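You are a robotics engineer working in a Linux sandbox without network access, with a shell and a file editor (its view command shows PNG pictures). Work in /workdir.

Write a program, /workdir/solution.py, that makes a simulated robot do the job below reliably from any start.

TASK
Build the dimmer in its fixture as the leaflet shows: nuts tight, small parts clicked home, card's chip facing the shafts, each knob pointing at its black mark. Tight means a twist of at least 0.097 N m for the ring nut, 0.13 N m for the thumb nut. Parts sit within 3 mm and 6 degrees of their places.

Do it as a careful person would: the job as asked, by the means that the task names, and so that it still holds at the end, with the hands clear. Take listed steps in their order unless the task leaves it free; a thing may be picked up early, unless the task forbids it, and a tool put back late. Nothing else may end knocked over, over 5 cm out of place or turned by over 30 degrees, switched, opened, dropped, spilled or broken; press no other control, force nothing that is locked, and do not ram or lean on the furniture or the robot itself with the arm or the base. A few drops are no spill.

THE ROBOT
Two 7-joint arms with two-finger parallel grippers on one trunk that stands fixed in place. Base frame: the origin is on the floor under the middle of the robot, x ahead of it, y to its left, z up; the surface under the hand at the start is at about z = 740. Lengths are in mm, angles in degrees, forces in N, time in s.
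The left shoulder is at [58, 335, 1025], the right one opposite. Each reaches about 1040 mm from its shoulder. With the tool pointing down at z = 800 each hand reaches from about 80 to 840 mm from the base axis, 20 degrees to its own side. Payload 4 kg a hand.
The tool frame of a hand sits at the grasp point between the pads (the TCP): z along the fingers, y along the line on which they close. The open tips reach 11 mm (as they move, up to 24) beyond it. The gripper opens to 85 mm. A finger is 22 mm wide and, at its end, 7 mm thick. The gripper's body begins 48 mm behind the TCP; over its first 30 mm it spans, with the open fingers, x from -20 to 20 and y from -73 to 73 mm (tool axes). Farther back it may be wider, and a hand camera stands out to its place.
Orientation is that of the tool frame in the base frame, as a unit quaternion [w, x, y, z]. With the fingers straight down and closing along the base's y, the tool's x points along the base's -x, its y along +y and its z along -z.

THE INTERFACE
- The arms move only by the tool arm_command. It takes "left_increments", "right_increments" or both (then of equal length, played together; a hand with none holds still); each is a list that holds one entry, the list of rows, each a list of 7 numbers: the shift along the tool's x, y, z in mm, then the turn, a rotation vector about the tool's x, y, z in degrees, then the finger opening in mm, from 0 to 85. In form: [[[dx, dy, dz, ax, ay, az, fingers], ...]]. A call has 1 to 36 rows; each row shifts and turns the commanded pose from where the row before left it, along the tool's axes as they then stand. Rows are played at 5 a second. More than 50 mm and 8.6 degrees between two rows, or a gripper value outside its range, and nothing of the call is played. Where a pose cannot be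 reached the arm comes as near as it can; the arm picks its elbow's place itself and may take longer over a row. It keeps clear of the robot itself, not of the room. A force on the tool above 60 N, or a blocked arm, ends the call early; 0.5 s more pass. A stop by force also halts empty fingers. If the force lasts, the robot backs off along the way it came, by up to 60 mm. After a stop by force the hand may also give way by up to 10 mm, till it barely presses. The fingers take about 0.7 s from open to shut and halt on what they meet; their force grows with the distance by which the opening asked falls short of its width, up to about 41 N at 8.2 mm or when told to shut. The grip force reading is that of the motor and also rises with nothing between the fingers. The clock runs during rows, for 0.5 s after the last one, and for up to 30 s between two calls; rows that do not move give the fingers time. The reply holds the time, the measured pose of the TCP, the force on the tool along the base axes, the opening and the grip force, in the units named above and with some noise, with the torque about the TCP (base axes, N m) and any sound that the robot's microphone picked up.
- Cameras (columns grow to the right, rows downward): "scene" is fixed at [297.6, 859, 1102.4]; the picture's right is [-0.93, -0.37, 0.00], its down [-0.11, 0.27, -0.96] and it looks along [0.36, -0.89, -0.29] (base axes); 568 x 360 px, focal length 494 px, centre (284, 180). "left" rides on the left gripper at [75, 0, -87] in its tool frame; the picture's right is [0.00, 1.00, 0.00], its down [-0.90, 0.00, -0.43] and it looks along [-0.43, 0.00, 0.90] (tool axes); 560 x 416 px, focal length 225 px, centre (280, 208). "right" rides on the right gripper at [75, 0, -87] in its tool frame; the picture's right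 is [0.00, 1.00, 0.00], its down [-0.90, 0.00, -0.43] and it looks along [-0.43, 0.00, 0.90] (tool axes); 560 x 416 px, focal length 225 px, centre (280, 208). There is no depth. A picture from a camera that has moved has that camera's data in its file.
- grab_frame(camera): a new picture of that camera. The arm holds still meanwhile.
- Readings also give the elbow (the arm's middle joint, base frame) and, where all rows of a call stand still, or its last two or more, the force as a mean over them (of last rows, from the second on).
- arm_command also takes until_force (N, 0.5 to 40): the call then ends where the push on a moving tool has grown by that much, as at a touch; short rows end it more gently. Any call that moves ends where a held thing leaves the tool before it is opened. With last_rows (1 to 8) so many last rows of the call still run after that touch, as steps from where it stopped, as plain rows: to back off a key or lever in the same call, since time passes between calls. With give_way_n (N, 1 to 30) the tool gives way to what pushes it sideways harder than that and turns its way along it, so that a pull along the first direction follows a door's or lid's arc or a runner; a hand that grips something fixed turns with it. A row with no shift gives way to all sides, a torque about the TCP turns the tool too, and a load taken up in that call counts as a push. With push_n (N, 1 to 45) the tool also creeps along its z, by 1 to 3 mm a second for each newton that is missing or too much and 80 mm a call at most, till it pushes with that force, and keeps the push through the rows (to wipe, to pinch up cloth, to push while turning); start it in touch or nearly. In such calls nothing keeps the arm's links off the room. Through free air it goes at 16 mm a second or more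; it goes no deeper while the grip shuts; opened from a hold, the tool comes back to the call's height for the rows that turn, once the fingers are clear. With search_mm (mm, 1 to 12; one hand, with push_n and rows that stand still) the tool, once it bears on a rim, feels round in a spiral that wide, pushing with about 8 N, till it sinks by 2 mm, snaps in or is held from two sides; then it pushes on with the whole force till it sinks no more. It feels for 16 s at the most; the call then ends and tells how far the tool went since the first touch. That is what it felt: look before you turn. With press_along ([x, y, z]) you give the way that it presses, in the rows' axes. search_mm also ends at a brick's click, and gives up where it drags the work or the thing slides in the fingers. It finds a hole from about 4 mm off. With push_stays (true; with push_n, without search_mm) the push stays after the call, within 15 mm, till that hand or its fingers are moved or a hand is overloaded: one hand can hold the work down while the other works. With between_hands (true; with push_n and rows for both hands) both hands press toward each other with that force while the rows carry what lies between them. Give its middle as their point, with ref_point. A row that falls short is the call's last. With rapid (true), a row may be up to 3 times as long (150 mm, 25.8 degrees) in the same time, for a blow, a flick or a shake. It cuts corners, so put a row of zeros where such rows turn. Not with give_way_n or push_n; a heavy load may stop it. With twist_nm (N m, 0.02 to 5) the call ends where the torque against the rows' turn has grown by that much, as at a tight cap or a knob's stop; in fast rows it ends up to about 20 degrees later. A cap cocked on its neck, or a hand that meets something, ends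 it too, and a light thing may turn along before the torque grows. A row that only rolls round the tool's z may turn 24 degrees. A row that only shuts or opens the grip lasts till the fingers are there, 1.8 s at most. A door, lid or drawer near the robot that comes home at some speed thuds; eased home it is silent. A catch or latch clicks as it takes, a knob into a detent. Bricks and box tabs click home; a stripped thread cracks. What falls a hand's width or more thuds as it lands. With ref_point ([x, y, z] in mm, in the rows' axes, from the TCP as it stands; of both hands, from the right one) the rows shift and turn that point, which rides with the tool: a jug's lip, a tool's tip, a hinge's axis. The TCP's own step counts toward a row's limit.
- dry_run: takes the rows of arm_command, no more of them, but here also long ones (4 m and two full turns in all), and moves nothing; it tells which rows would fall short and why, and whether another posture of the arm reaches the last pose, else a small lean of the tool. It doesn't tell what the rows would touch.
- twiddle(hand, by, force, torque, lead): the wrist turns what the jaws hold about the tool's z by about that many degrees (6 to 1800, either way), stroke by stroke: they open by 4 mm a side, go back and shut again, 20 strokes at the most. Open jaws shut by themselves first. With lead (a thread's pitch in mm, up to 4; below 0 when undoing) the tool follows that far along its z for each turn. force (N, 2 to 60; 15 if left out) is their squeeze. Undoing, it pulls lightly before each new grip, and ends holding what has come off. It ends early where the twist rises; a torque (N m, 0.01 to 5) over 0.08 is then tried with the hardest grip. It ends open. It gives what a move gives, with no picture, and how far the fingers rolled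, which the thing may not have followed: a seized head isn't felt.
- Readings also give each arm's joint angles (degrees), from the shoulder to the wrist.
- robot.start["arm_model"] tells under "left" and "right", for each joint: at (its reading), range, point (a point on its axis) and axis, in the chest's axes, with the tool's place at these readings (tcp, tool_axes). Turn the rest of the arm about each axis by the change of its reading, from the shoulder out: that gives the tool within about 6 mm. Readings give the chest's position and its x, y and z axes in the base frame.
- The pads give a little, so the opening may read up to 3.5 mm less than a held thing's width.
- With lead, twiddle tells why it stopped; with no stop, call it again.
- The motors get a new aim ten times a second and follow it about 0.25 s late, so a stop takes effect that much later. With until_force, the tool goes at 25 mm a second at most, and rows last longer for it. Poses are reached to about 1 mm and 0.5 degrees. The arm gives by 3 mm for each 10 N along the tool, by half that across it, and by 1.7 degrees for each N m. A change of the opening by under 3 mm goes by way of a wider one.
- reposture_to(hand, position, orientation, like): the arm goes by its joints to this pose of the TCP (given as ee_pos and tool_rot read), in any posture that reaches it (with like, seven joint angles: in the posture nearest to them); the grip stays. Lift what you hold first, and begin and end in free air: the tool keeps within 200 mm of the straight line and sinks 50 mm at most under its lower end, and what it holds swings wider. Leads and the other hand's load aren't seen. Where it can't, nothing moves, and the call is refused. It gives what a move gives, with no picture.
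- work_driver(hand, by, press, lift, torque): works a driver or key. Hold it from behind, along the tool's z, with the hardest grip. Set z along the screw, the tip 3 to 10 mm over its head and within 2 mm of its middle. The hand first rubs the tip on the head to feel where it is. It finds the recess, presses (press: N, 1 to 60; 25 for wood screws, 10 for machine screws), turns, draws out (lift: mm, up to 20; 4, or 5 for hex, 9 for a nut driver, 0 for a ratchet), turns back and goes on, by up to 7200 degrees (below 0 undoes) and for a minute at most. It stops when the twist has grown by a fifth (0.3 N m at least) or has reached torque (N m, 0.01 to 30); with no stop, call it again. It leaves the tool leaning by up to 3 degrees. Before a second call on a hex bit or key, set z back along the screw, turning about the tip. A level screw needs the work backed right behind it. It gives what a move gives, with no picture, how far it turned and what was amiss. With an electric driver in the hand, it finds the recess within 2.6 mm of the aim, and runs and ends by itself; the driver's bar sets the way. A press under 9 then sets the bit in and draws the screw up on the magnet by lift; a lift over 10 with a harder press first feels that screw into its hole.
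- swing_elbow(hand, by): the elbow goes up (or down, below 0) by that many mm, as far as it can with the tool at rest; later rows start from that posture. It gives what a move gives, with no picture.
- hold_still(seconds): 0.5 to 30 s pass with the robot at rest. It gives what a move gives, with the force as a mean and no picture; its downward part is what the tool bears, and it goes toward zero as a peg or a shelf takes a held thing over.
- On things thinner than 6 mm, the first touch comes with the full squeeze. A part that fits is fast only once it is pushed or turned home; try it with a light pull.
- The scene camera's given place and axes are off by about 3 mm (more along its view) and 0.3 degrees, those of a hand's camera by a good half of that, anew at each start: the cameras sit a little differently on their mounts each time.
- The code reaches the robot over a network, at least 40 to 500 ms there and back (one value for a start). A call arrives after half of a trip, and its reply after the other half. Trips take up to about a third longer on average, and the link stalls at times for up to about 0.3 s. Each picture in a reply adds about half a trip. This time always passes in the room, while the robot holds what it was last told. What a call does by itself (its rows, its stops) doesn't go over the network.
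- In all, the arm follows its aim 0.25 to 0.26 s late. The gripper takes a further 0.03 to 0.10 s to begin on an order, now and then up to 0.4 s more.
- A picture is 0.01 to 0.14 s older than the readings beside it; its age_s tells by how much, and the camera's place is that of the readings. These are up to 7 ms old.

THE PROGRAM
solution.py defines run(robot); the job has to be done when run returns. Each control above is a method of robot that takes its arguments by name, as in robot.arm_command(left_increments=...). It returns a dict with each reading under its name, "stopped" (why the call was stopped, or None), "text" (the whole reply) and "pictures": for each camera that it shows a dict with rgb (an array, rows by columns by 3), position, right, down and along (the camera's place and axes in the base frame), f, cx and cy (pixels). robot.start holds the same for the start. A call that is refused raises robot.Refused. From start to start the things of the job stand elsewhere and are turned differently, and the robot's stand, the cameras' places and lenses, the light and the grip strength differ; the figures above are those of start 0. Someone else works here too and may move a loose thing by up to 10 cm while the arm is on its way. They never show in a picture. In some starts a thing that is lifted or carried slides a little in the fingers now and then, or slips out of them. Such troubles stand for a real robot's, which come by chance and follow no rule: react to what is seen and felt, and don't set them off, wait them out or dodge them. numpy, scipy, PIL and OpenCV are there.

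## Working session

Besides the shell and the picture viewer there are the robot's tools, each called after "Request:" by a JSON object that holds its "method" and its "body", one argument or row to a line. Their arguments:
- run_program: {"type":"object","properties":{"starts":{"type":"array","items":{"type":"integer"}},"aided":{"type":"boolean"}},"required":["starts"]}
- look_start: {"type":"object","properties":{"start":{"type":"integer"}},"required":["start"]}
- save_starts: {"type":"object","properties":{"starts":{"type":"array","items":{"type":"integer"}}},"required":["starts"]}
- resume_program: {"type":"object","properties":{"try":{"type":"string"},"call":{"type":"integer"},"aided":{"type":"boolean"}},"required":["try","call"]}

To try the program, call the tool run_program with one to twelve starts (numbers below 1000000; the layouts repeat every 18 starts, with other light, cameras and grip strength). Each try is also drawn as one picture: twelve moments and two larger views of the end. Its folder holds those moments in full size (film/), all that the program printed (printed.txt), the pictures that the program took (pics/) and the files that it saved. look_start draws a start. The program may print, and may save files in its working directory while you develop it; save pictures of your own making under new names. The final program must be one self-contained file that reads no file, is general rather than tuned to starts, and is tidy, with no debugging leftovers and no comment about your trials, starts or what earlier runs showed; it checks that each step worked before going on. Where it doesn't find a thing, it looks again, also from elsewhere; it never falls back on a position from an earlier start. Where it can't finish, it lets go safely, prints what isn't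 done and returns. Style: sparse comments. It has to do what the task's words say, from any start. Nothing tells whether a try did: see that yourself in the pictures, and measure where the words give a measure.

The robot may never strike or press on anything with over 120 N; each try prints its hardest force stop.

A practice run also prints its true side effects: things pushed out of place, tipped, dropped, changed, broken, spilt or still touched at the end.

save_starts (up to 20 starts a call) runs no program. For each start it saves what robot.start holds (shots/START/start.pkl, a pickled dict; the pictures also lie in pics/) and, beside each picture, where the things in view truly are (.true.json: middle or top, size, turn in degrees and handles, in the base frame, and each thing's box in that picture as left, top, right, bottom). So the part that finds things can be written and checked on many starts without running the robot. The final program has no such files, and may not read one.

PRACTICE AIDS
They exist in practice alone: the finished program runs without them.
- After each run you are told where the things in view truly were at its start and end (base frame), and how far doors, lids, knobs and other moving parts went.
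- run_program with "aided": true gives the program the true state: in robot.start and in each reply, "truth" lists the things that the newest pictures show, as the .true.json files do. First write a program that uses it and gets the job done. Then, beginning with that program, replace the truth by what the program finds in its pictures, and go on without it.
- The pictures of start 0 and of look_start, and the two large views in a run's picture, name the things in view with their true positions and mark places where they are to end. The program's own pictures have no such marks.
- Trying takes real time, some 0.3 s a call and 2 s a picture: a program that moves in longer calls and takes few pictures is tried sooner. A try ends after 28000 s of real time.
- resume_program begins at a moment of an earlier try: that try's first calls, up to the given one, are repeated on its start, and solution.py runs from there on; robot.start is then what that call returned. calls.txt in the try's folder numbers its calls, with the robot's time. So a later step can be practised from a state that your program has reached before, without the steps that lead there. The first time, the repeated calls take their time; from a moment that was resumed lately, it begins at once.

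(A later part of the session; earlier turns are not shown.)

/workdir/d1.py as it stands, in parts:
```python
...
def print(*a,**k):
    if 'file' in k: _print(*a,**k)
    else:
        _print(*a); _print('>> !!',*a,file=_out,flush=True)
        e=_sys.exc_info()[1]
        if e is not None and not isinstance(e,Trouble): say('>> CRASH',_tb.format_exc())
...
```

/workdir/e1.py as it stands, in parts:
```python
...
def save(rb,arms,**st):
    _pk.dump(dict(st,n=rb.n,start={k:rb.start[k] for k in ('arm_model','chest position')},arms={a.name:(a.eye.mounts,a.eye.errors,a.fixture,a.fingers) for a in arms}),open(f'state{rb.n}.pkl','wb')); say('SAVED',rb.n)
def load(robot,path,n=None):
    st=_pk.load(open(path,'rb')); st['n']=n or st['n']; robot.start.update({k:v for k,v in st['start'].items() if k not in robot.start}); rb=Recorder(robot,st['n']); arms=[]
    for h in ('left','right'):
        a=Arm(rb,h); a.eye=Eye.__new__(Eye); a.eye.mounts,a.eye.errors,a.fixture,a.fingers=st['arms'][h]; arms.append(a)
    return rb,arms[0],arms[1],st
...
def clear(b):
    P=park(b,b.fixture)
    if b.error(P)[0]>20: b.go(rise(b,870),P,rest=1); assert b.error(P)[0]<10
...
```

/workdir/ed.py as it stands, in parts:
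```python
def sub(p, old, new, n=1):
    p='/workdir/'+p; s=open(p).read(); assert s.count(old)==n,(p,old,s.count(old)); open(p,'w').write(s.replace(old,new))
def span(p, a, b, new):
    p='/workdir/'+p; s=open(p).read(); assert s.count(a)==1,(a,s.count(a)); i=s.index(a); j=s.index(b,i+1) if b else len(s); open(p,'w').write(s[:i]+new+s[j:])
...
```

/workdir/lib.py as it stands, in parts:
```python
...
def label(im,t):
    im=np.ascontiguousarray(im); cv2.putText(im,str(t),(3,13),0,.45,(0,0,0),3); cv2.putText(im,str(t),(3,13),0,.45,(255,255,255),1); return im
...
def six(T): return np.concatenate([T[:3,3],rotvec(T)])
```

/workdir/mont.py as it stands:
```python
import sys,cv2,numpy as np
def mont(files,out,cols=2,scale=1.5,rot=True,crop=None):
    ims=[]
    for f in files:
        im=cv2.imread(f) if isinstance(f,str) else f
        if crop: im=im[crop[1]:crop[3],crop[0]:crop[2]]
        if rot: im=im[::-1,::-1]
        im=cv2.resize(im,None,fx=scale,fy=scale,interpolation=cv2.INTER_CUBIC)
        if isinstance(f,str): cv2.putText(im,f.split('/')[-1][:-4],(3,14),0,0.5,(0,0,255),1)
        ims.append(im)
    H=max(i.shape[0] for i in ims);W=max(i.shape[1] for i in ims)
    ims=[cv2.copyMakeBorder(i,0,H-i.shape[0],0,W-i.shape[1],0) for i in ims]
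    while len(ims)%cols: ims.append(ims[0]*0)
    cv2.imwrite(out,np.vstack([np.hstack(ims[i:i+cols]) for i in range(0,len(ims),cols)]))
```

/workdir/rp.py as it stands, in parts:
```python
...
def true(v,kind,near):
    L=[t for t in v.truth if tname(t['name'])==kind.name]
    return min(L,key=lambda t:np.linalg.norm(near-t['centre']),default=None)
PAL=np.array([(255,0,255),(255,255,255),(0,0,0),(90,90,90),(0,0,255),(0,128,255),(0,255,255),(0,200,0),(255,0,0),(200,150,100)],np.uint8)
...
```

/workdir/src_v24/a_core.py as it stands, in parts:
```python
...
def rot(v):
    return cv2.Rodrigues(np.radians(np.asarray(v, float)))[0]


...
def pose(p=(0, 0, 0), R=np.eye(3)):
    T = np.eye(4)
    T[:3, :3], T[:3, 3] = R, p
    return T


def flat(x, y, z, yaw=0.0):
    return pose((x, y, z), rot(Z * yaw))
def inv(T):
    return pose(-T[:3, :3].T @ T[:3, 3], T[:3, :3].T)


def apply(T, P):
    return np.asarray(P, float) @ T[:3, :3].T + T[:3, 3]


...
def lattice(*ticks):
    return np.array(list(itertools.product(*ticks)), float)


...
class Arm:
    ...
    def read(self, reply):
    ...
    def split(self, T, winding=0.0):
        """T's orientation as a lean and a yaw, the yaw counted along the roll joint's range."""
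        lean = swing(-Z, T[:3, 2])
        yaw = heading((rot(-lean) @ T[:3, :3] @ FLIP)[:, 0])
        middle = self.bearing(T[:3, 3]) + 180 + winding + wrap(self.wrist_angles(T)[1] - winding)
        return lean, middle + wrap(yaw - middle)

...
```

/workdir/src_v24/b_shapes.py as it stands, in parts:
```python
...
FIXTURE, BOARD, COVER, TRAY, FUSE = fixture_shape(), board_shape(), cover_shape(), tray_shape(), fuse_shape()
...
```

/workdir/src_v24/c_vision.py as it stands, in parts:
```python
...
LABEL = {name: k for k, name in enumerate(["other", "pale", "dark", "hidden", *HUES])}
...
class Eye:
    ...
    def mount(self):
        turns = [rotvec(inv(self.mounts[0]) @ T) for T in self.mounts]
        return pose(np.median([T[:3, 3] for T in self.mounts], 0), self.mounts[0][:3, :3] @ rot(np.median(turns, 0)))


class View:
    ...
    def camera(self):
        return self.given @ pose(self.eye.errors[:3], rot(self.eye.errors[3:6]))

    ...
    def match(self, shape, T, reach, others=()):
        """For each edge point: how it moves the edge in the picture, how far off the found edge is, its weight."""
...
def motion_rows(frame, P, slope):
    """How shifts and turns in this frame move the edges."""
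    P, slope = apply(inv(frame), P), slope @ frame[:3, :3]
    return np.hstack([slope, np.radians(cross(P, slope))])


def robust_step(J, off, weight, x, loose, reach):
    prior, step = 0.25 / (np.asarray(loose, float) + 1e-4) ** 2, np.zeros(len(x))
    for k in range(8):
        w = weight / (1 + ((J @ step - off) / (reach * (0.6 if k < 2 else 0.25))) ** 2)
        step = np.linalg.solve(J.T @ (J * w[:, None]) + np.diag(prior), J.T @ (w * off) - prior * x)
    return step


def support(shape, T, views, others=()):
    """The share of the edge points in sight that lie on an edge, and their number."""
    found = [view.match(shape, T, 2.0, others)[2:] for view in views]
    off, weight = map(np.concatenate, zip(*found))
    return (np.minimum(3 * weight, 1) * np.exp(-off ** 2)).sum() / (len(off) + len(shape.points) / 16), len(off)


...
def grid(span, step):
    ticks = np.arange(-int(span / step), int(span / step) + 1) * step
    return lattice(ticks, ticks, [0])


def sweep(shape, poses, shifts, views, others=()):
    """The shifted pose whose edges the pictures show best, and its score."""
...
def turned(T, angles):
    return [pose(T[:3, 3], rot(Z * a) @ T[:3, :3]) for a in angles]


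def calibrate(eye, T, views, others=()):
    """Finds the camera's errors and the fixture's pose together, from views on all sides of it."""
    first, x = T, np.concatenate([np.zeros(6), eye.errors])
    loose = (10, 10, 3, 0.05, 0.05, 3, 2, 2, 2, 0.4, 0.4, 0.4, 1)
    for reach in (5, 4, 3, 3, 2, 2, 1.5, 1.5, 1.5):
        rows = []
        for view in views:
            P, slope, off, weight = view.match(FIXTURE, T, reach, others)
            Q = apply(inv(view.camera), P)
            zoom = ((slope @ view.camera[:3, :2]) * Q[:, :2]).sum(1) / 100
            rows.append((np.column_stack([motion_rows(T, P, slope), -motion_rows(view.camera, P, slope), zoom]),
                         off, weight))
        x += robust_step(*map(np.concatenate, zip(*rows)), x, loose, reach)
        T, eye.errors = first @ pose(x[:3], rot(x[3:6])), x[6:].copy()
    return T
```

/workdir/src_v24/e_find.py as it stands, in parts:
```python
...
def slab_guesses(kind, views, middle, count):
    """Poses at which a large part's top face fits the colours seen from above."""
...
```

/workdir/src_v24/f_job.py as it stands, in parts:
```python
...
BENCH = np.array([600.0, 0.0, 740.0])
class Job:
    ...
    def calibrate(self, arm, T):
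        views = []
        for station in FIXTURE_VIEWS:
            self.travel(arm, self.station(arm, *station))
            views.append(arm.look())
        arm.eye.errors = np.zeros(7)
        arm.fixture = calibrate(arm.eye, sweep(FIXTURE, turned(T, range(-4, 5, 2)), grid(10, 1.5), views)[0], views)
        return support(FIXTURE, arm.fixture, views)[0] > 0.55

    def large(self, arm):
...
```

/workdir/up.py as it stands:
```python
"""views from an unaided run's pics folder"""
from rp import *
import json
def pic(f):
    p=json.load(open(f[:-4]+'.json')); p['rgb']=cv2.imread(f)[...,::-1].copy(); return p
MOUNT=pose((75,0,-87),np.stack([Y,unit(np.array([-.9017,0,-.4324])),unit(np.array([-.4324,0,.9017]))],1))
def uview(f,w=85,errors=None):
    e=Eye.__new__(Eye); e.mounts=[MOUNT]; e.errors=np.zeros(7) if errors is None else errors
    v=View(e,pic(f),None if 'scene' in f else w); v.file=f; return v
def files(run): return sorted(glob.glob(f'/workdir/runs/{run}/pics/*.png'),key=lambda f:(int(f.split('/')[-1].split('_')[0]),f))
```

View /workdir/v/a.png

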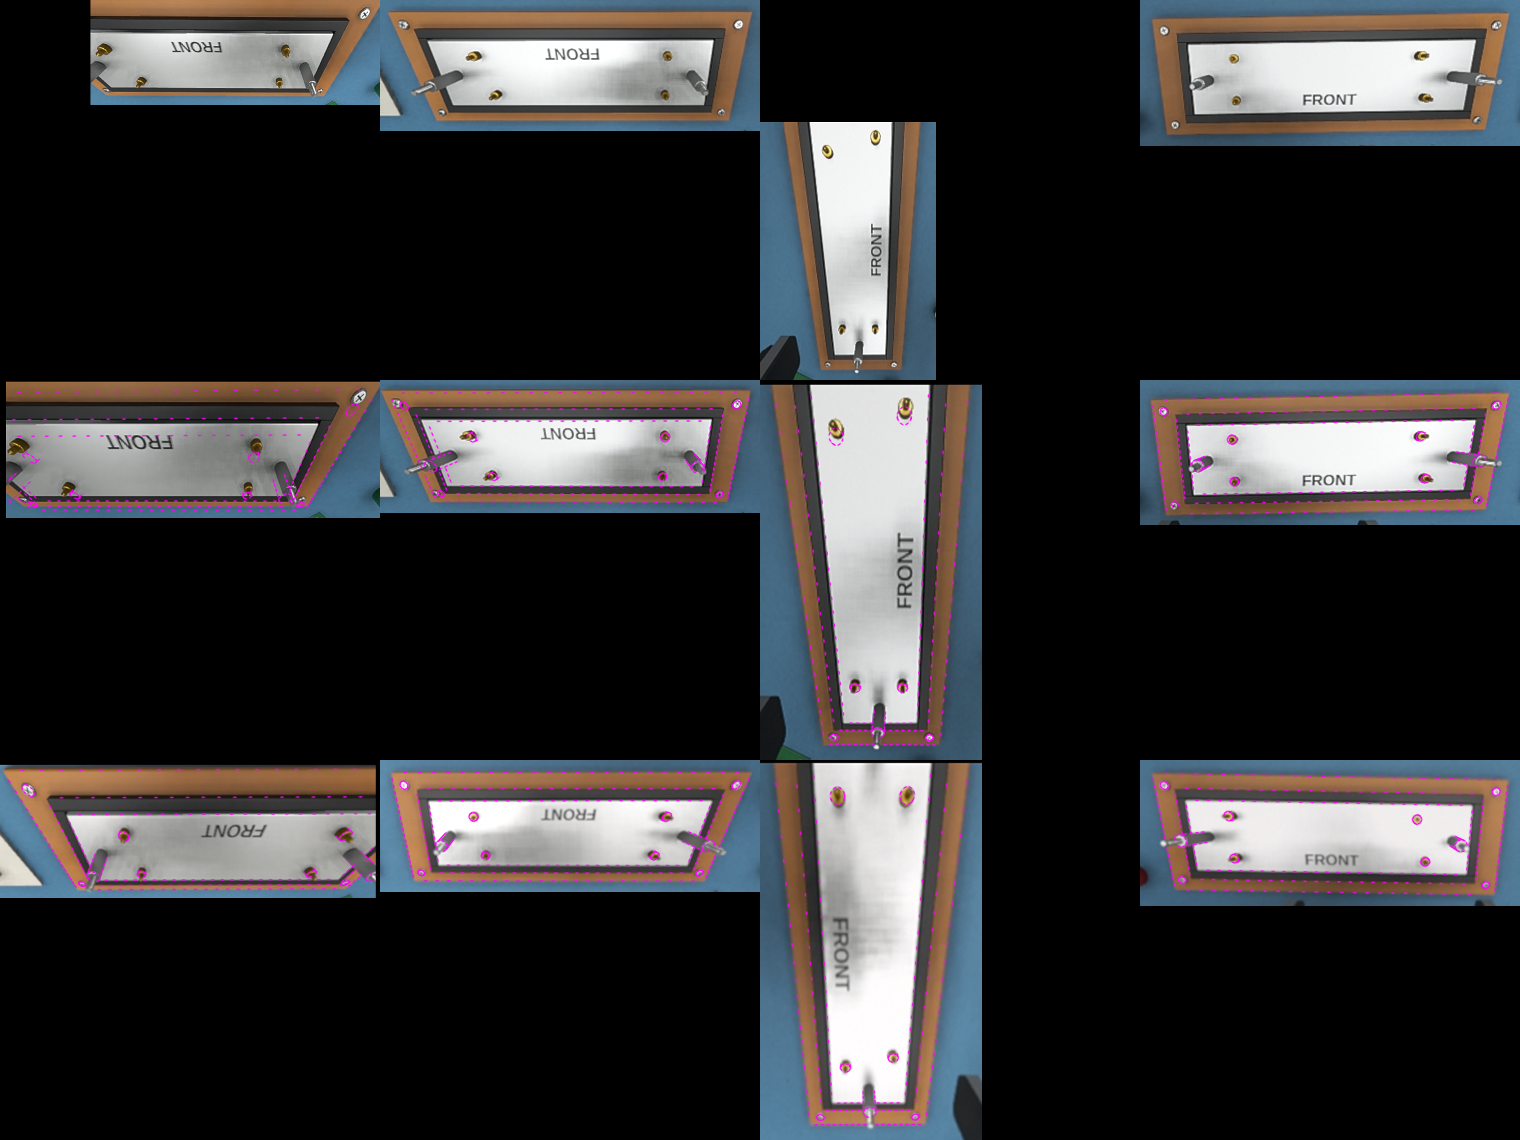

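```bash
cd /workdir && cat ed.py && cat > e80.py <<'E'
from ed import *
span(C,'def calibrate(eye','@@END','') if False else None
s=open(C).read()
i=s.index('def calibrate(eye')
s=s[:i]+'''def fit_camera(eye, T, views):
    """Finds the camera's errors and the fixture's pose together, from views on all sides of it."""
    first, x = T, np.concatenate([np.zeros(6), eye.errors])
    loose = (10, 10, 3, 0.05, 0.05, 3, 2, 2, 3, 0.4, 0.4, 0.4, 1)
    for reach in (5, 4, 3, 3, 2, 2, 1.5, 1.5, 1.5):
        rows = []
        for view in views:
            P, slope, off, weight = view.match(FIXTURE, T, reach)
            Q = apply(inv(view.camera), P)
            zoom = ((slope @ view.camera[:3, :2]) * Q[:, :2]).sum(1) / 100
            rows.append((np.column_stack([motion_rows(T, P, slope), -motion_rows(view.camera, P, slope), zoom]),
                         off, weight))
        x += robust_step(*map(np.concatenate, zip(*rows)), x, loose, reach)
        T, eye.errors = first @ pose(x[:3], rot(x[3:6])), x[6:].copy()
    return T


def calibrate(eye, guess, views):
    """The fixture's pose, or None; the fit starts from the likeliest places of the camera on its mount."""
    starts = []
    for errors in lattice((-3, 0, 3), (-3, 0, 3), range(-8, 9, 4), *[[0]] * 4):
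        eye.errors = errors
        starts.append((*sweep(FIXTURE, turned(guess, range(-4, 5, 2)), grid(10, 1.5), views), errors))
    for T, _, errors in sorted(starts, key=lambda start: -start[1])[:8]:
        eye.errors = errors
        T = fit_camera(eye, T, views)
        if support(FIXTURE, T, views)[0] > 0.77:
            return T
    return None
'''
open(C,'w').write(s)
sub(F,'''        arm.eye.errors = np.zeros(7)
        arm.fixture = calibrate(arm.eye, sweep(FIXTURE, turned(T, range(-4, 5, 2)), grid(10, 1.5), views)[0], views)
        return support(FIXTURE, arm.fixture, views)[0] > 0.55
''','''        arm.fixture = calibrate(arm.eye, T, views)
        return arm.fixture is not None
''')
sub(C,'''            return T
    return None
''','''            return T
    eye.errors = np.zeros(7)
    return None
''')
E
python e80.py; cat > t84.py <<'E'
from up import *
sets=[]
F=files('026_start118'); sets+=[(F[:3],F[3:7]),(F[:3],F[9:13]),(F[:3],F[13:17])]
for s in (108,109,110,111,112,113,114,115,116,117,119):
    F=files(f'026_start{s}'); sets+=[(F[:3],F[3:7]),(F[:3],F[7:11])]
rng=np.random.default_rng(int(sys.argv[1]))
log=[]
_fc=fit_camera
import lib
def fc(e,T,V):
    T=_fc(e,T,V); log.append((round(support(FIXTURE,T,V)[0],2),min(round(support(FIXTURE,T,[v])[0],2) for v in V))); return T
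lib.fit_camera=fc
for start,cf in sets[int(sys.argv[1])%2::2]:
    T,s=next(slab_guesses(fixture_kind,[uview(f) for f in start],BENCH,1))
    V=[uview(f) for f in cf]; e=V[0].eye
    for v in V: v.eye=e
    t0=time.process_time(); log.clear(); T2=calibrate(e,T,V); print(cf[0][18:],six(T2),e.errors,*log,f'{time.process_time()-t0:.1f}s',flush=True)
    true_=[(v.camera,v.f) for v in V]
    for k in range(3):
        err=rng.normal(size=7)*np.array([1.3,1.3,2.6,.17,.17,.17,.45])*1.7
        for v,(c,f) in zip(V,true_): v.given=c@inv(pose(err[:3],rot(err[3:6]))); v.given_f=f/(1+err[6]/100)
        log.clear(); T3=calibrate(e,T,V); print('    ',err.round(1),T3 is not None and six(inv(T2)@T3)[[0,1,2,5]],*log,flush=True)
E
(OMP_NUM_THREADS=1 python t84.py 0 > o0.txt 2>&1 & OMP_NUM_THREADS=1 python t84.py 1 > o1.txt 2>&1; wait); cat o0.txt o1.txt | sed -e 's/np.float64//g' -e 's/  */ /g' | cut -c1-170
```

```text
def sub(p, old, new, n=1):
    p='/workdir/'+p; s=open(p).read(); assert s.count(old)==n,(p,old,s.count(old)); open(p,'w').write(s.replace(old,new))
def span(p, a, b, new):
    p='/workdir/'+p; s=open(p).read(); assert s.count(a)==1,(a,s.count(a)); i=s.index(a); j=s.index(b,i+1) if b else len(s); open(p,'w').write(s[:i]+new+s[j:])
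A,B,C,D,E,F=['src/'+n+'.py' for n in 'a_core b_shapes c_vision d_plan e_find f_job'.split()]
start118/pics/005_left.png [639.66 -59.83 739.86 0.01 0.01 0.05] [ 0.87 0.44 5.08 -0.06 0.23 -0.01 0.63] ((0.88), (0.76)) 2.3s
 [ 0.3 -0.3 2.8 0. -0.2 0.1 1. ] [ 0. -0. 0.01 -0. ] ((0.88), (0.76))
 [ 2.1 -1.6 -5.6 -0.2 0. -0.7 -0.2] [-0. -0. 0.02 -0.01] ((0.88), (0.76))
 [-2.8 -1.6 -2.4 -0.1 0.1 0.3 -0.1] [-0. -0. 0.03 0. ] ((0.88), (0.76))
start118/pics/033_right.png [640.45 -59.32 739.77 0. -0.01 0.03] [ 1.94 0.3 -2.68 -0.12 0.04 0.05 0.1 ] ((0.84), (0.7)) 2.3s
 [ 3. -1.5 1.6 0.3 0. -0.2 -0.7] [ 0. 0. -0.02 -0. ] ((0.85), (0.7))
 [-1. 0.5 -4.5 -0.1 -0. 0.2 0.2] [ 0. 0. -0.02 0. ] ((0.85), (0.7))
 [ 0.8 -1.4 -0.6 0.2 0.4 -0.4 1.2] [ 0. 0. 0.03 -0.01] ((0.85), (0.7))
start108/pics/017_right.png [639.04 -11.15 740.06 -0.01 0.05 0.03] [ 0.59 -0.53 -1.27 -0.16 -0.05 -0.25 0.63] ((0.88), (0.75)) 2.3s
 [ 3. 1.7 1.2 -0.1 0.4 0.6 1.4] [-0.01 0. -0.01 0.01] ((0.88), (0.75))
 [ 2.9 0.8 -5.3 -0. 0.2 -0.4 0.3] [ 0. 0. -0. -0.] ((0.88), (0.75))
 [ 0.9 1.5 -5.2 -0.2 -0.1 -0.3 1.3] [ 0.01 0.01 0.02 -0.01] ((0.88), (0.75))
start109/pics/017_right.png [638.87 -9.84 740.33 0.07 0.04 -0.09] [-0.52 0.31 -0.79 -0.17 -0.05 0.07 0.24] ((0.88), (0.74)) 2.2s
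 [-1.1 0.7 -1.1 0.5 0.4 0.2 -1.7] [ 0. 0. -0.06 0. ] ((0.88), (0.75))
 [ 0.1 1.5 4.4 -0.2 0.5 -0.4 -0.5] [ 0.01 0.01 -0.01 -0.01] ((0.88), (0.75))
 [ 2.1 0.1 8.9 0.1 -0.2 -0.1 -0.8] [ 0. -0. -0.03 -0. ] ((0.88), (0.75))
start110/pics/017_right.png [639.02 -60.61 739.36 -0.03 0.02 0.08] [ 0.6 -0.45 -1.43 -0.03 -0.13 -0.22 0.59] ((0.85), (0.69)) 2.2s
 [-2.8 1.4 2.6 0.4 -0.2 0.5 -0.2] [-0. -0.01 -0.09 0.01] ((0.85), (0.69))
 [ 3.5 -1. -3.3 0.1 0.3 0. -0.4] [ 0. -0. -0.02 0. ] ((0.85), (0.69))
 [-3. -3.1 2.2 0.3 -0. -0.3 0.7] [ 0. 0. -0.01 -0. ] ((0.85), (0.69))
start111/pics/017_right.png [739.56 -9.59 739.64 0.08 -0. -0.13] [ 0.59 -0.03 2.23 0.11 0.09 0.17 0.35] ((0.87), (0.73)) 2.1s
 [-2.8 -1.6 2.7 -0.7 0.1 -0.2 0.1] [ 0.01 0.01 0.05 -0.02] ((0.87), (0.73))
 [-0.2 0.4 3.1 -0.2 0.4 0.2 0.6] [ 0. -0. 0.01 -0. ] ((0.87), (0.73))
 [ 2.6 1.7 3.7 0. -0.4 -0. -0.6] [-0. -0. -0.02 0. ] ((0.87), (0.73))
start112/pics/017_right.png [689.87 -11.07 740.36 0.04 0.02 -0.18] [0.69 1.04 0.24 0.07 0.2 0.33 0.04] ((0.89), (0.75)) 2.1s
 [-3.1 0.6 -2.5 -0.3 -0.3 0.1 0.3] [ 0.01 0. 0.02 -0.01] ((0.89), (0.75))
 [ 2.9 -0. 4.6 0.4 0.3 -0.7 0.9] [ 0.01 0. 0.02 -0.02] ((0.89), (0.75))
 [ 0.8 0.9 1.6 0.1 0.1 -0.1 -1.5] [ 0.01 0. -0.03 -0. ] ((0.89), (0.75))
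start113/pics/018_right.png [690.7 -9.59 739.52 -0.01 0.02 -0.03] [-1.31 1.59 -4.24 -0.14 0.31 0.11 0.5 ] ((0.87), (0.74)) 2.1s
 [-0.2 -1.8 4.8 -0.1 0. -0.2 -0.4] [-0. -0. -0.01 0.01] ((0.87), (0.74))
 [-0. -3.3 1.3 -0. -0.3 -0.7 0.4] [ 0. 0. 0.04 -0.01] ((0.87), (0.74))
 [-0.7 -1.2 -1. 0.5 -0. 0. -1.1] [-0.01 0. -0.07 0.02] ((0.87), (0.74))
start114/pics/017_right.png [689.77 -59.1 739.84 0.05 0.04 0.01] [-0.41 -0.87 -2.08 -0.14 -0.19 0.02 0.31] ((0.87), (0.74)) 2.1s
 [3.6 2. 4.7 0. 0.3 0.1 0.5] [-0. -0. -0.03 0. ] ((0.87), (0.74))
 [-0.3 -3.3 4.5 -0.6 -0.1 -0.1 -0.8] [ 0.01 0.01 0.02 -0.01] ((0.87), (0.74))
 [ 1.4 -0.4 -1.9 0.2 -0.1 0.4 0.3] [-0.01 -0. -0.03 0.01] ((0.87), (0.74))
start115/pics/017_right.png [639.33 40.09 740.16 0.02 0.01 0. ] [ 0.15 1.26 1.12 -0.13 -0.03 0.11 -0.09] ((0.88), (0.76)) 2.1s
 [-1. -4.3 -5.8 0.3 -0. -0.1 1.3] [-0. -0. 0.05 -0. ] ((0.61), (0.29)) ((0.88), (0.76))
 [-2.8 -1.3 -2.1 0.2 -0.2 -0.2 -1.2] [-0. -0. -0.01 0. ] ((0.88), (0.76))
 [ 1.6 1.8 -2.1 0. -0.4 -0.1 1.1] [-0. -0. 0.01 0. ] ((0.88), (0.76))
start116/pics/017_right.png [639.34 39.35 739.56 -0.03 -0. 0.15] [-0.74 -2.11 2.18 -0.16 -0. -0.02 0.43] ((0.89), (0.74)) 2.0s
 [ 0.3 5.1 -3.5 0.2 -0.1 0.2 -0. ] [-0. -0.01 -0.09 0.02] ((0.89), (0.74))
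 [-1.2 -1.9 13.6 -0. -0.6 -0.2 0.5] [-0. -0. -0.03 0. ] ((0.89), (0.74))
 [-1.1 3. 4.4 -0. -0.1 -0.3 -0.5] [ 0. -0. -0.06 0. ] ((0.89), (0.74))
start117/pics/018_right.png [589.31 -11. 739.76 -0.04 0.02 -0.14] [ 0.54 -0.13 -2.17 -0.15 -0.14 0.24 -0.03] ((0.88), (0.76)) 2.0s
 [-3.3 2.7 7. -0.4 -0.3 -0.5 -0.7] [ 0.01 0. -0.02 -0.01] ((0.88), (0.76))
 [-6.9 -2.5 5.7 -0.1 0.2 -0.1 1.3] [ 0.01 -0. 0.03 -0.01] ((0.63), (0.24)) ((0.88), (0.76))
 [ 0.4 -0.8 11.3 -0.1 -0.4 0.1 -0. ] [ 0. -0. -0.01 -0. ] ((0.88), (0.76))
start119/pics/017_right.png [690.76 40.04 739.41 0. -0.01 0.16] [-1.71 0.3 0.67 -0.11 0.09 -0.07 0.05] ((0.87), (0.72)) 2.0s
 [ 2.4 -2. 3.6 0.2 -0.2 0. -0.6] [-0.01 -0. -0.02 0.01] ((0.87), (0.72))
 [ 5.2 -1.6 -2. -0.3 -0.1 -0. 0.6] [-0.01 -0. 0.04 0.01] ((0.87), (0.72))
 [-1.3 -0.4 -6.3 -0.2 0.8 0.3 -0.6] [-0. 0. -0.01 0. ] ((0.87), (0.72))
start118/pics/020_left.png [639.57 -59.82 740.16 0.04 0.01 -0.04] [1.23 0.8 5.12 0.02 0.15 0.06 0.4 ] ((0.88), (0.77)) 2.3s
 [ 0.8 1.8 1.5 -0.4 0.3 0.1 -0.4] [ 0. 0. -0. 0.] ((0.89), (0.77))
 [ 1.3 0.8 1.3 0. 0.2 -0.2 -0.1] [ 0. -0. -0.01 -0. ] ((0.88), (0.76))
 [-1.1 1.3 0.2 -0.1 -0.2 -0.1 0. ] [-0. 0. 0.01 0. ] ((0.88), (0.76))
start108/pics/004_left.png [640.25 -10.54 740. -0.02 0.05 0.03] [ 1.14 -1.68 2.91 0.08 0. 0.09 0.85] ((0.87), (0.72)) 2.2s
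 [-0.6 2.9 4.4 -0.8 -0.5 -0.1 -0.3] [ 0. -0. -0.02 -0. ] ((0.61), (0.24)) ((0.61), (0.25)) ((0.62), (0.25)) ((0.62), (0.25)) ((0.87), (0.72))
 [ 0.5 0.5 9.4 -0.3 -0.1 0.6 0.5] [ 0.01 0. -0.01 0.01] ((0.87), (0.72))
 [ 1.5 -1.1 -7.3 0. 0. -0.4 -0.5] [-0. 0.01 -0.01 -0. ] ((0.87), (0.72))
start109/pics/004_left.png [639.38 -10.32 739.98 0.08 0.05 -0.2 ] [-1.18 -0.84 -0.09 -0.06 0.01 0.26 0.41] ((0.88), (0.77)) 2.2s
 [-0.2 -2.1 -0.4 0. 0. -0.1 0.5] [-0. 0. -0.01 -0. ] ((0.88), (0.76))
 [ 2. 0.7 -3.6 0.2 -0.1 0.3 -0.8] [ 0. -0. -0.05 0. ] ((0.88), (0.76))
 [ 2. -0. -5.5 -0.1 0. 0.1 -0.8] [-0. -0. -0.03 -0. ] ((0.88), (0.77))
start110/pics/004_left.png [639.69 -60.58 740.16 0.01 0.03 0.01] [ 0.23 -0.52 -0.61 -0.21 -0.16 -0.04 0.47] ((0.86), (0.72)) 2.2s
 [-2.4 0.4 -2.1 0.1 0.2 -0.5 0.2] [-0.01 0.01 -0.05 -0.02] ((0.86), (0.72))
 [ 2.7 -0.7 -3.6 0.2 0.1 0.3 -0.3] [ 0.01 -0.01 -0.06 0. ] ((0.86), (0.72))
 [-3.3 -0.2 -2. 0.2 0.1 -0.5 -0.9] [-0.01 0. -0.08 -0.02] ((0.86), (0.72))
start111/pics/005_left.png [740.15 -10.56 740.18 0.08 0.01 0.06] [ 0.77 -0.14 2.65 -0.07 0.21 0.07 0.3 ] ((0.87), (0.74)) 2.2s
 [ 2. 1.5 -2.8 -0. 0.1 0.1 0.7] [ 0. 0. -0.01 0. ] ((0.87), (0.74))
 [ 0.6 -0.2 -1.1 0.3 -0.7 -0. 0. ] [ 0.01 0. -0.02 0. ] ((0.87), (0.74))
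 [-3.2 0.7 -2.9 0.2 -0. 0.2 0.9] [-0. 0. 0.01 -0. ] ((0.87), (0.74))
start112/pics/005_left.png [690.41 -10.13 740.23 0.01 0.01 -0.14] [ 1.07 -1.13 1.06 -0.14 -0.03 -0.01 0.31] ((0.88), (0.76)) 2.1s
 [ 0.8 -1.9 -6.7 0.5 -0. -0.2 0.1] [-0. 0. -0.02 -0.01] ((0.88), (0.76))
 [-0.4 1.9 0.1 0. -0.2 0.1 -0.8] [ 0. -0. -0.05 -0.01] ((0.88), (0.76))
 [ 1.5 3.4 -6.7 -0.7 0.2 0.7 -0.8] [ 0.01 -0.01 -0.01 0.01] ((0.88), (0.76))
start113/pics/004_left.png [689.35 -9.57 740.12 0.02 0.03 -0.19] [ 0.63 -0.65 -3.79 -0.31 0.05 0.06 1.14] ((0.88), (0.76)) 2.3s
 [-2.8 1.3 -3.7 -0.1 -0.1 0.2 -0.3] [ 0. -0. -0.05 0. ] ((0.88), (0.76))
 [ 0.6 -0.4 -3.7 -0.1 -0.3 0. -0.9] [ 0. -0. -0.05 0. ] ((0.88), (0.76))
 [-2.4 3.2 -0.2 -0. 0.1 -0.1 -0.2] [-0.01 0. -0.08 -0.02] ((0.88), (0.76))
start114/pics/004_left.png [689.31 -59.87 739.93 0.04 0.05 0.11] [-0.64 0.65 0.05 -0.17 0.03 -0.01 0.51] ((0.89), (0.78)) 2.1s
 [ 0.9 0.6 -5.1 0.2 -0.2 -0.3 -0.7] [ 0.01 -0. -0.04 0. ] ((0.89), (0.78))
 [-0.9 3.6 -5.2 0. -0.6 -0. 0.7] [ 0.01 -0. -0.02 0. ] ((0.89), (0.78))
 [-0.5 -1.4 1. 0.2 0.2 0.6 0.2] [ 0.01 -0. 0.02 0.01] ((0.89), (0.78))
start115/pics/004_left.png [639.97 39.57 740.47 0.04 0.01 -0.03] [ 0.21 1.64 0.07 0.03 -0.07 0.07 0. ] ((0.86), (0.72)) 2.1s
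 [-1.3 -0.3 -0.3 0. -0. 0.1 -1.3] [ 0. -0.01 -0.01 0. ] ((0.86), (0.72))
 [ 1.8 -1.3 -5.2 0.2 0.4 0.1 0.1] [ 0.01 -0.01 0.04 0.01] ((0.86), (0.72))
 [-2.1 6.3 3.9 -0.3 -0.2 0. -1.2] False ((0.62), (0.26)) ((0.56), (0.14)) ((0.61), (0.24)) ((0.61), (0.26)) ((0.51), (0.23)) ((0.6), (0.25)) ((0.62), (0.26)) ((0.55), (0.
start116/pics/004_left.png [640.24 39.51 740.48 0.04 0.03 0.05] [-1.51 -0.46 -3.97 -0.12 0.03 -0.05 0.82] ((0.88), (0.73)) 2.0s
 [ 0.4 -1. 5.4 0.3 -0.8 0. -1.2] [ 0.01 -0. -0.12 -0. ] ((0.88), (0.74))
 [ 2.5 0.4 2.4 -0.3 0.5 0.6 -0.8] [ 0.02 -0. -0.05 0.01] ((0.88), (0.74))
 [ 0.8 -1.5 -0.1 -0.4 0.5 -0.3 -0.2] [ 0. 0. -0.02 -0. ] ((0.88), (0.73))
start117/pics/004_left.png [590.32 -10.94 739.9 -0.05 0.03 -0.15] [ 0.7 0.98 0.35 0.02 -0.03 0.1 -0.02] ((0.89), (0.77)) 2.0s
 [ 1.1 -1.4 -1.1 -0.2 -0. -0.3 -0.3] [-0. 0. 0.01 -0. ] ((0.89), (0.77))
 [-0.5 -0.7 0.3 -0.1 0.2 -0.1 -0.1] [0. 0. 0.01 0. ] ((0.89), (0.77))
 [-1.5 -1.2 -5.6 0.1 -0.3 -0.2 0.3] [0. 0. 0.01 0. ] ((0.89), (0.77))
start119/pics/004_left.png [690.14 40.58 739.89 -0. -0.01 0.19] [-0.24 0.02 0.59 -0.15 0.04 -0.12 -0.38] ((0.88), (0.75)) 2.0s
 [ 0.9 -0.9 -8.9 0.1 0.1 -0.4 0.6] [-0.01 0.01 0.01 -0.01] ((0.89), (0.75))
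 [-1.5 -2.5 0.4 -0.1 0.1 -0.5 1.4] [-0.01 0. 0.04 -0. ] ((0.88), (0.75))
 [-1.3 -3.4 2.7 -0.1 0.1 -0.1 -0. ] [-0.01 0. 0.04 -0. ] ((0.89), (0.75))
```

```bash
cd /workdir && python - <<'E'
from ed import *
sub(C,'lattice((-3, 0, 3), (-3, 0, 3), range(-8, 9, 4), *[[0]] * 4)','lattice(range(-6, 7, 3), range(-6, 7, 3), range(-8, 9, 4), *[[0]] * 4)')
sub(C,'> 0.77:','> 0.73:')
E
```

```text
(no output)
```

Request:
{"method": "save_starts", "body": {
  "starts": [200,201,202,203,204,205,206,207,208,209,210,211,212,213,214,215,216,217,218,219]
}}

```text
shots/200: start.pkl, pics/000_scene.true.json, pics/000_right.true.json, pics/000_left.true.json
shots/201: start.pkl, pics/000_scene.true.json, pics/000_right.true.json, pics/000_left.true.json
shots/202: start.pkl, pics/000_scene.true.json, pics/000_right.true.json, pics/000_left.true.json
shots/203: start.pkl, pics/000_scene.true.json, pics/000_right.true.json, pics/000_left.true.json
shots/204: start.pkl, pics/000_scene.true.json, pics/000_right.true.json, pics/000_left.true.json
shots/205: start.pkl, pics/000_scene.true.json, pics/000_right.true.json, pics/000_left.true.json
shots/206: start.pkl, pics/000_scene.true.json, pics/000_right.true.json, pics/000_left.true.json
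shots/207: start.pkl, pics/000_scene.true.json, pics/000_right.true.json, pics/000_left.true.json
shots/208: start.pkl, pics/000_scene.true.json, pics/000_right.true.json, pics/000_left.true.json
shots/209: start.pkl, pics/000_scene.true.json, pics/000_right.true.json, pics/000_left.true.json
shots/210: start.pkl, pics/000_scene.true.json, pics/000_right.true.json, pics/000_left.true.json
shots/211: start.pkl, pics/000_scene.true.json, pics/000_right.true.json, pics/000_left.true.json
shots/212: start.pkl, pics/000_scene.true.json, pics/000_right.true.json, pics/000_left.true.json
shots/213: start.pkl, pics/000_scene.true.json, pics/000_right.true.json, pics/000_left.true.json
shots/214: start.pkl, pics/000_scene.true.json, pics/000_right.true.json, pics/000_left.true.json
shots/215: start.pkl, pics/000_scene.true.json, pics/000_right.true.json, pics/000_left.true.json
shots/216: start.pkl, pics/000_scene.true.json, pics/000_right.true.json, pics/000_left.true.json
shots/217: start.pkl, pics/000_scene.true.json, pics/000_right.true.json, pics/000_left.true.json
shots/218: start.pkl, pics/000_scene.true.json, pics/000_right.true.json, pics/000_left.true.json
shots/219: start.pkl, pics/000_scene.true.json, pics/000_right.true.json, pics/000_left.true.json
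```

Request:
{"method": "save_starts", "body": {
  "starts": [220,221,222,223,224,225,226,227,228,229,230,231,232,233,234,235,236,237,238,239]
}}

```text
shots/220: start.pkl, pics/000_scene.true.json, pics/000_right.true.json, pics/000_left.true.json
shots/221: start.pkl, pics/000_scene.true.json, pics/000_right.true.json, pics/000_left.true.json
shots/222: start.pkl, pics/000_scene.true.json, pics/000_right.true.json, pics/000_left.true.json
shots/223: start.pkl, pics/000_scene.true.json, pics/000_right.true.json, pics/000_left.true.json
shots/224: start.pkl, pics/000_scene.true.json, pics/000_right.true.json, pics/000_left.true.json
shots/225: start.pkl, pics/000_scene.true.json, pics/000_right.true.json, pics/000_left.true.json
shots/226: start.pkl, pics/000_scene.true.json, pics/000_right.true.json, pics/000_left.true.json
shots/227: start.pkl, pics/000_scene.true.json, pics/000_right.true.json, pics/000_left.true.json
shots/228: start.pkl, pics/000_scene.true.json, pics/000_right.true.json, pics/000_left.true.json
shots/229: start.pkl, pics/000_scene.true.json, pics/000_right.true.json, pics/000_left.true.json
shots/230: start.pkl, pics/000_scene.true.json, pics/000_right.true.json, pics/000_left.true.json
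shots/231: start.pkl, pics/000_scene.true.json, pics/000_right.true.json, pics/000_left.true.json
shots/232: start.pkl, pics/000_scene.true.json, pics/000_right.true.json, pics/000_left.true.json
shots/233: start.pkl, pics/000_scene.true.json, pics/000_right.true.json, pics/000_left.true.json
shots/234: start.pkl, pics/000_scene.true.json, pics/000_right.true.json, pics/000_left.true.json
shots/235: start.pkl, pics/000_scene.true.json, pics/000_right.true.json, pics/000_left.true.json
shots/236: start.pkl, pics/000_scene.true.json, pics/000_right.true.json, pics/000_left.true.json
shots/237: start.pkl, pics/000_scene.true.json, pics/000_right.true.json, pics/000_left.true.json
shots/238: start.pkl, pics/000_scene.true.json, pics/000_right.true.json, pics/000_left.true.json
shots/239: start.pkl, pics/000_scene.true.json, pics/000_right.true.json, pics/000_left.true.json
```

Request:
{"method": "save_starts", "body": {
  "starts": [240,241,242,243,244,245,246,247,248,249,250,251,252,253,254,255,256,257,258,259]
}}

```text
shots/240: start.pkl, pics/000_scene.true.json, pics/000_right.true.json, pics/000_left.true.json
shots/241: start.pkl, pics/000_scene.true.json, pics/000_right.true.json, pics/000_left.true.json
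shots/242: start.pkl, pics/000_scene.true.json, pics/000_right.true.json, pics/000_left.true.json
shots/243: start.pkl, pics/000_scene.true.json, pics/000_right.true.json, pics/000_left.true.json
shots/244: start.pkl, pics/000_scene.true.json, pics/000_right.true.json, pics/000_left.true.json
shots/245: start.pkl, pics/000_scene.true.json, pics/000_right.true.json, pics/000_left.true.json
shots/246: start.pkl, pics/000_scene.true.json, pics/000_right.true.json, pics/000_left.true.json
shots/247: start.pkl, pics/000_scene.true.json, pics/000_right.true.json, pics/000_left.true.json
shots/248: start.pkl, pics/000_scene.true.json, pics/000_right.true.json, pics/000_left.true.json
shots/249: start.pkl, pics/000_scene.true.json, pics/000_right.true.json, pics/000_left.true.json
shots/250: start.pkl, pics/000_scene.true.json, pics/000_right.true.json, pics/000_left.true.json
shots/251: start.pkl, pics/000_scene.true.json, pics/000_right.true.json, pics/000_left.true.json
shots/252: start.pkl, pics/000_scene.true.json, pics/000_right.true.json, pics/000_left.true.json
shots/253: start.pkl, pics/000_scene.true.json, pics/000_right.true.json, pics/000_left.true.json
shots/254: start.pkl, pics/000_scene.true.json, pics/000_right.true.json, pics/000_left.true.json
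shots/255: start.pkl, pics/000_scene.true.json, pics/000_right.true.json, pics/000_left.true.json
shots/256: start.pkl, pics/000_scene.true.json, pics/000_right.true.json, pics/000_left.true.json
shots/257: start.pkl, pics/000_scene.true.json, pics/000_right.true.json, pics/000_left.true.json
shots/258: start.pkl, pics/000_scene.true.json, pics/000_right.true.json, pics/000_left.true.json
shots/259: start.pkl, pics/000_scene.true.json, pics/000_right.true.json, pics/000_left.true.json
```

Request:
{"method": "save_starts", "body": {
  "starts": [260,261,262,263,264,265,266,267,268,269,270,271,272,273,274,275,276,277,278,279]
}}

```text
shots/260: start.pkl, pics/000_scene.true.json, pics/000_right.true.json, pics/000_left.true.json
shots/261: start.pkl, pics/000_scene.true.json, pics/000_right.true.json, pics/000_left.true.json
shots/262: start.pkl, pics/000_scene.true.json, pics/000_right.true.json, pics/000_left.true.json
shots/263: start.pkl, pics/000_scene.true.json, pics/000_right.true.json, pics/000_left.true.json
shots/264: start.pkl, pics/000_scene.true.json, pics/000_right.true.json, pics/000_left.true.json
shots/265: start.pkl, pics/000_scene.true.json, pics/000_right.true.json, pics/000_left.true.json
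shots/266: start.pkl, pics/000_scene.true.json, pics/000_right.true.json, pics/000_left.true.json
shots/267: start.pkl, pics/000_scene.true.json, pics/000_right.true.json, pics/000_left.true.json
shots/268: start.pkl, pics/000_scene.true.json, pics/000_right.true.json, pics/000_left.true.json
shots/269: start.pkl, pics/000_scene.true.json, pics/000_right.true.json, pics/000_left.true.json
shots/270: start.pkl, pics/000_scene.true.json, pics/000_right.true.json, pics/000_left.true.json
shots/271: start.pkl, pics/000_scene.true.json, pics/000_right.true.json, pics/000_left.true.json
shots/272: start.pkl, pics/000_scene.true.json, pics/000_right.true.json, pics/000_left.true.json
shots/273: start.pkl, pics/000_scene.true.json, pics/000_right.true.json, pics/000_left.true.json
shots/274: start.pkl, pics/000_scene.true.json, pics/000_right.true.json, pics/000_left.true.json
shots/275: start.pkl, pics/000_scene.true.json, pics/000_right.true.json, pics/000_left.true.json
shots/276: start.pkl, pics/000_scene.true.json, pics/000_right.true.json, pics/000_left.true.json
shots/277: start.pkl, pics/000_scene.true.json, pics/000_right.true.json, pics/000_left.true.json
shots/278: start.pkl, pics/000_scene.true.json, pics/000_right.true.json, pics/000_left.true.json
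shots/279: start.pkl, pics/000_scene.true.json, pics/000_right.true.json, pics/000_left.true.json
```

Request:
{"method": "save_starts", "body": {
  "starts": [280,281,282,283,284,285,286,287,288,289,290,291,292,293,294,295,296,297,298,299]
}}

```text
shots/280: start.pkl, pics/000_scene.true.json, pics/000_right.true.json, pics/000_left.true.json
shots/281: start.pkl, pics/000_scene.true.json, pics/000_right.true.json, pics/000_left.true.json
shots/282: start.pkl, pics/000_scene.true.json, pics/000_right.true.json, pics/000_left.true.json
shots/283: start.pkl, pics/000_scene.true.json, pics/000_right.true.json, pics/000_left.true.json
shots/284: start.pkl, pics/000_scene.true.json, pics/000_right.true.json, pics/000_left.true.json
shots/285: start.pkl, pics/000_scene.true.json, pics/000_right.true.json, pics/000_left.true.json
shots/286: start.pkl, pics/000_scene.true.json, pics/000_right.true.json, pics/000_left.true.json
shots/287: start.pkl, pics/000_scene.true.json, pics/000_right.true.json, pics/000_left.true.json
shots/288: start.pkl, pics/000_scene.true.json, pics/000_right.true.json, pics/000_left.true.json
shots/289: start.pkl, pics/000_scene.true.json, pics/000_right.true.json, pics/000_left.true.json
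shots/290: start.pkl, pics/000_scene.true.json, pics/000_right.true.json, pics/000_left.true.json
shots/291: start.pkl, pics/000_scene.true.json, pics/000_right.true.json, pics/000_left.true.json
shots/292: start.pkl, pics/000_scene.true.json, pics/000_right.true.json, pics/000_left.true.json
shots/293: start.pkl, pics/000_scene.true.json, pics/000_right.true.json, pics/000_left.true.json
shots/294: start.pkl, pics/000_scene.true.json, pics/000_right.true.json, pics/000_left.true.json
shots/295: start.pkl, pics/000_scene.true.json, pics/000_right.true.json, pics/000_left.true.json
shots/296: start.pkl, pics/000_scene.true.json, pics/000_right.true.json, pics/000_left.true.json
shots/297: start.pkl, pics/000_scene.true.json, pics/000_right.true.json, pics/000_left.true.json
shots/298: start.pkl, pics/000_scene.true.json, pics/000_right.true.json, pics/000_left.true.json
shots/299: start.pkl, pics/000_scene.true.json, pics/000_right.true.json, pics/000_left.true.json
```

```bash
cd /workdir && cat > t85.py <<'E'
from up import *
rows=[]
def stats(f):
    v=uview(f); b=cv2.erode((v.labels==LABEL['bench']).astype(np.uint8),None,iterations=4)>0
    rgb=v.rgb.astype(np.float32); med=np.median(rgb[b],0); lg=np.log(med+8)
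    grain=(rgb-cv2.GaussianBlur(rgb,(0,0),1.5))[b].std()
    g=rgb.mean(2); gr=lambda a:np.hypot(cv2.Sobel(a,-1,1,0),cv2.Sobel(a,-1,0,1))
    a,c=gr(g),gr(cv2.GaussianBlur(g,(0,0),1.5)); sharp=np.percentile(a,99.7)/np.percentile(c,99.7)
    return v,[med[1],lg[0]-lg[1],lg[2]-lg[1],grain,sharp,b.mean()]
for s in [*range(18),*range(108,120),*range(200,300)]:
    d=f'runs/026_start{s}/pics' if 100<s<200 else f'shots/{s}/pics'; V=[]
    for h,cam in enumerate(('left','right')):
        v,st=stats(f'{d}/000_{cam}.png'); rows.append([s,h,*st]); V.append(v)
    g=list(slab_guesses(fixture_kind,V+[uview(f'{d}/000_scene.png')],BENCH,1))
    if s>=200:
        tr=[t for c in ('left','right','scene') for t in (lambda j:j if isinstance(j,list) else j['things'])(json.load(open(f'{d}/000_{c}.true.json'))) if 'chassis' in t['name']]
        e=g[0][0][:2,3]-tr[0]['centre'][:2] if tr else np.zeros(2)
        if abs(e).max()>6.5 or g[0][1]<.5: print(s,e,g[0][1])
R=np.array(rows); np.save('cams.npy',R); old=R[:,0]<200
for k,n in enumerate('bright red blue grain sharp benchshare'.split()):
    c=R[:,2+k]; o=np.argsort(c)
    print(n,'tried',c[old].min().round(3),c[old].max().round(3),'| low',[(int(R[i,0]),'lr'[int(R[i,1])],round(c[i],3)) for i in o[:4]],'high',[(int(R[i,0]),'lr'[int(R[i,1])],round(c[i],3)) for i in o[::-1][:4]])
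E
python t85.py | sed 's/np.float64//g'
```

```text
201 [0. 0.] 0.4938768
203 [0. 0.] 0.49486718
209 [0. 0.] 0.48139188
234 [0. 0.] 0.47265702
248 [0. 0.] 0.42756042
255 [0. 0.] 0.49454108
bright tried 110.0 173.0 | low [(213, 'r', (84.0)), (278, 'l', (104.0)), (282, 'l', (104.0)), (268, 'l', (106.0))] high [(212, 'r', (186.0)), (209, 'l', (178.0)), (209, 'r', (173.0)), (0, 'l', (173.0))]
red tried -0.465 -0.335 | low [(203, 'r', (-0.499)), (277, 'r', (-0.497)), (284, 'r', (-0.466)), (10, 'l', (-0.465))] high [(217, 'r', (-0.299)), (276, 'l', (-0.311)), (209, 'r', (-0.316)), (297, 'l', (-0.324))]
blue tried 0.136 0.257 | low [(254, 'l', (0.106)), (217, 'r', (0.119)), (229, 'l', (0.136)), (112, 'l', (0.136))] high [(4, 'l', (0.257)), (213, 'r', (0.24)), (203, 'r', (0.238)), (250, 'r', (0.236))]
grain tried 0.815 2.083 | low [(210, 'l', (0.789)), (251, 'r', (0.792)), (265, 'r', (0.803)), (225, 'r', (0.806))] high [(248, 'l', (5.257)), (113, 'r', (2.083)), (241, 'r', (1.868)), (253, 'r', (1.85))]
sharp tried 1.57 2.498 | low [(289, 'l', (1.52)), (251, 'r', (1.537)), (234, 'r', (1.55)), (203, 'l', (1.56))] high [(268, 'l', (2.582)), (233, 'l', (2.572)), (208, 'r', (2.558)), (218, 'l', (2.554))]
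benchshare tried 0.046 0.368 | low [(6, 'l', (0.046)), (111, 'l', (0.095)), (201, 'l', (0.104)), (273, 'r', (0.105))] high [(213, 'r', (0.448)), (248, 'l', (0.428)), (265, 'r', (0.41)), (297, 'r', (0.399))]
```

```bash
cd /workdir && cat > t86.py <<'E'
from up import *
ims=[]
for s,c in ((213,'right'),(248,'left'),(203,'right'),(254,'left'),(217,'right'),(212,'right'),(265,'right'),(277,'right')):
    v=uview(f'shots/{s}/pics/000_{c}.png'); ims+=[label(v.rgb[:340,:,::-1],s),PAL[v.labels][:340]]
mont(ims,'v/a.png',4,0.62,False)
E
python t86.py
```

```text
(no output)
```

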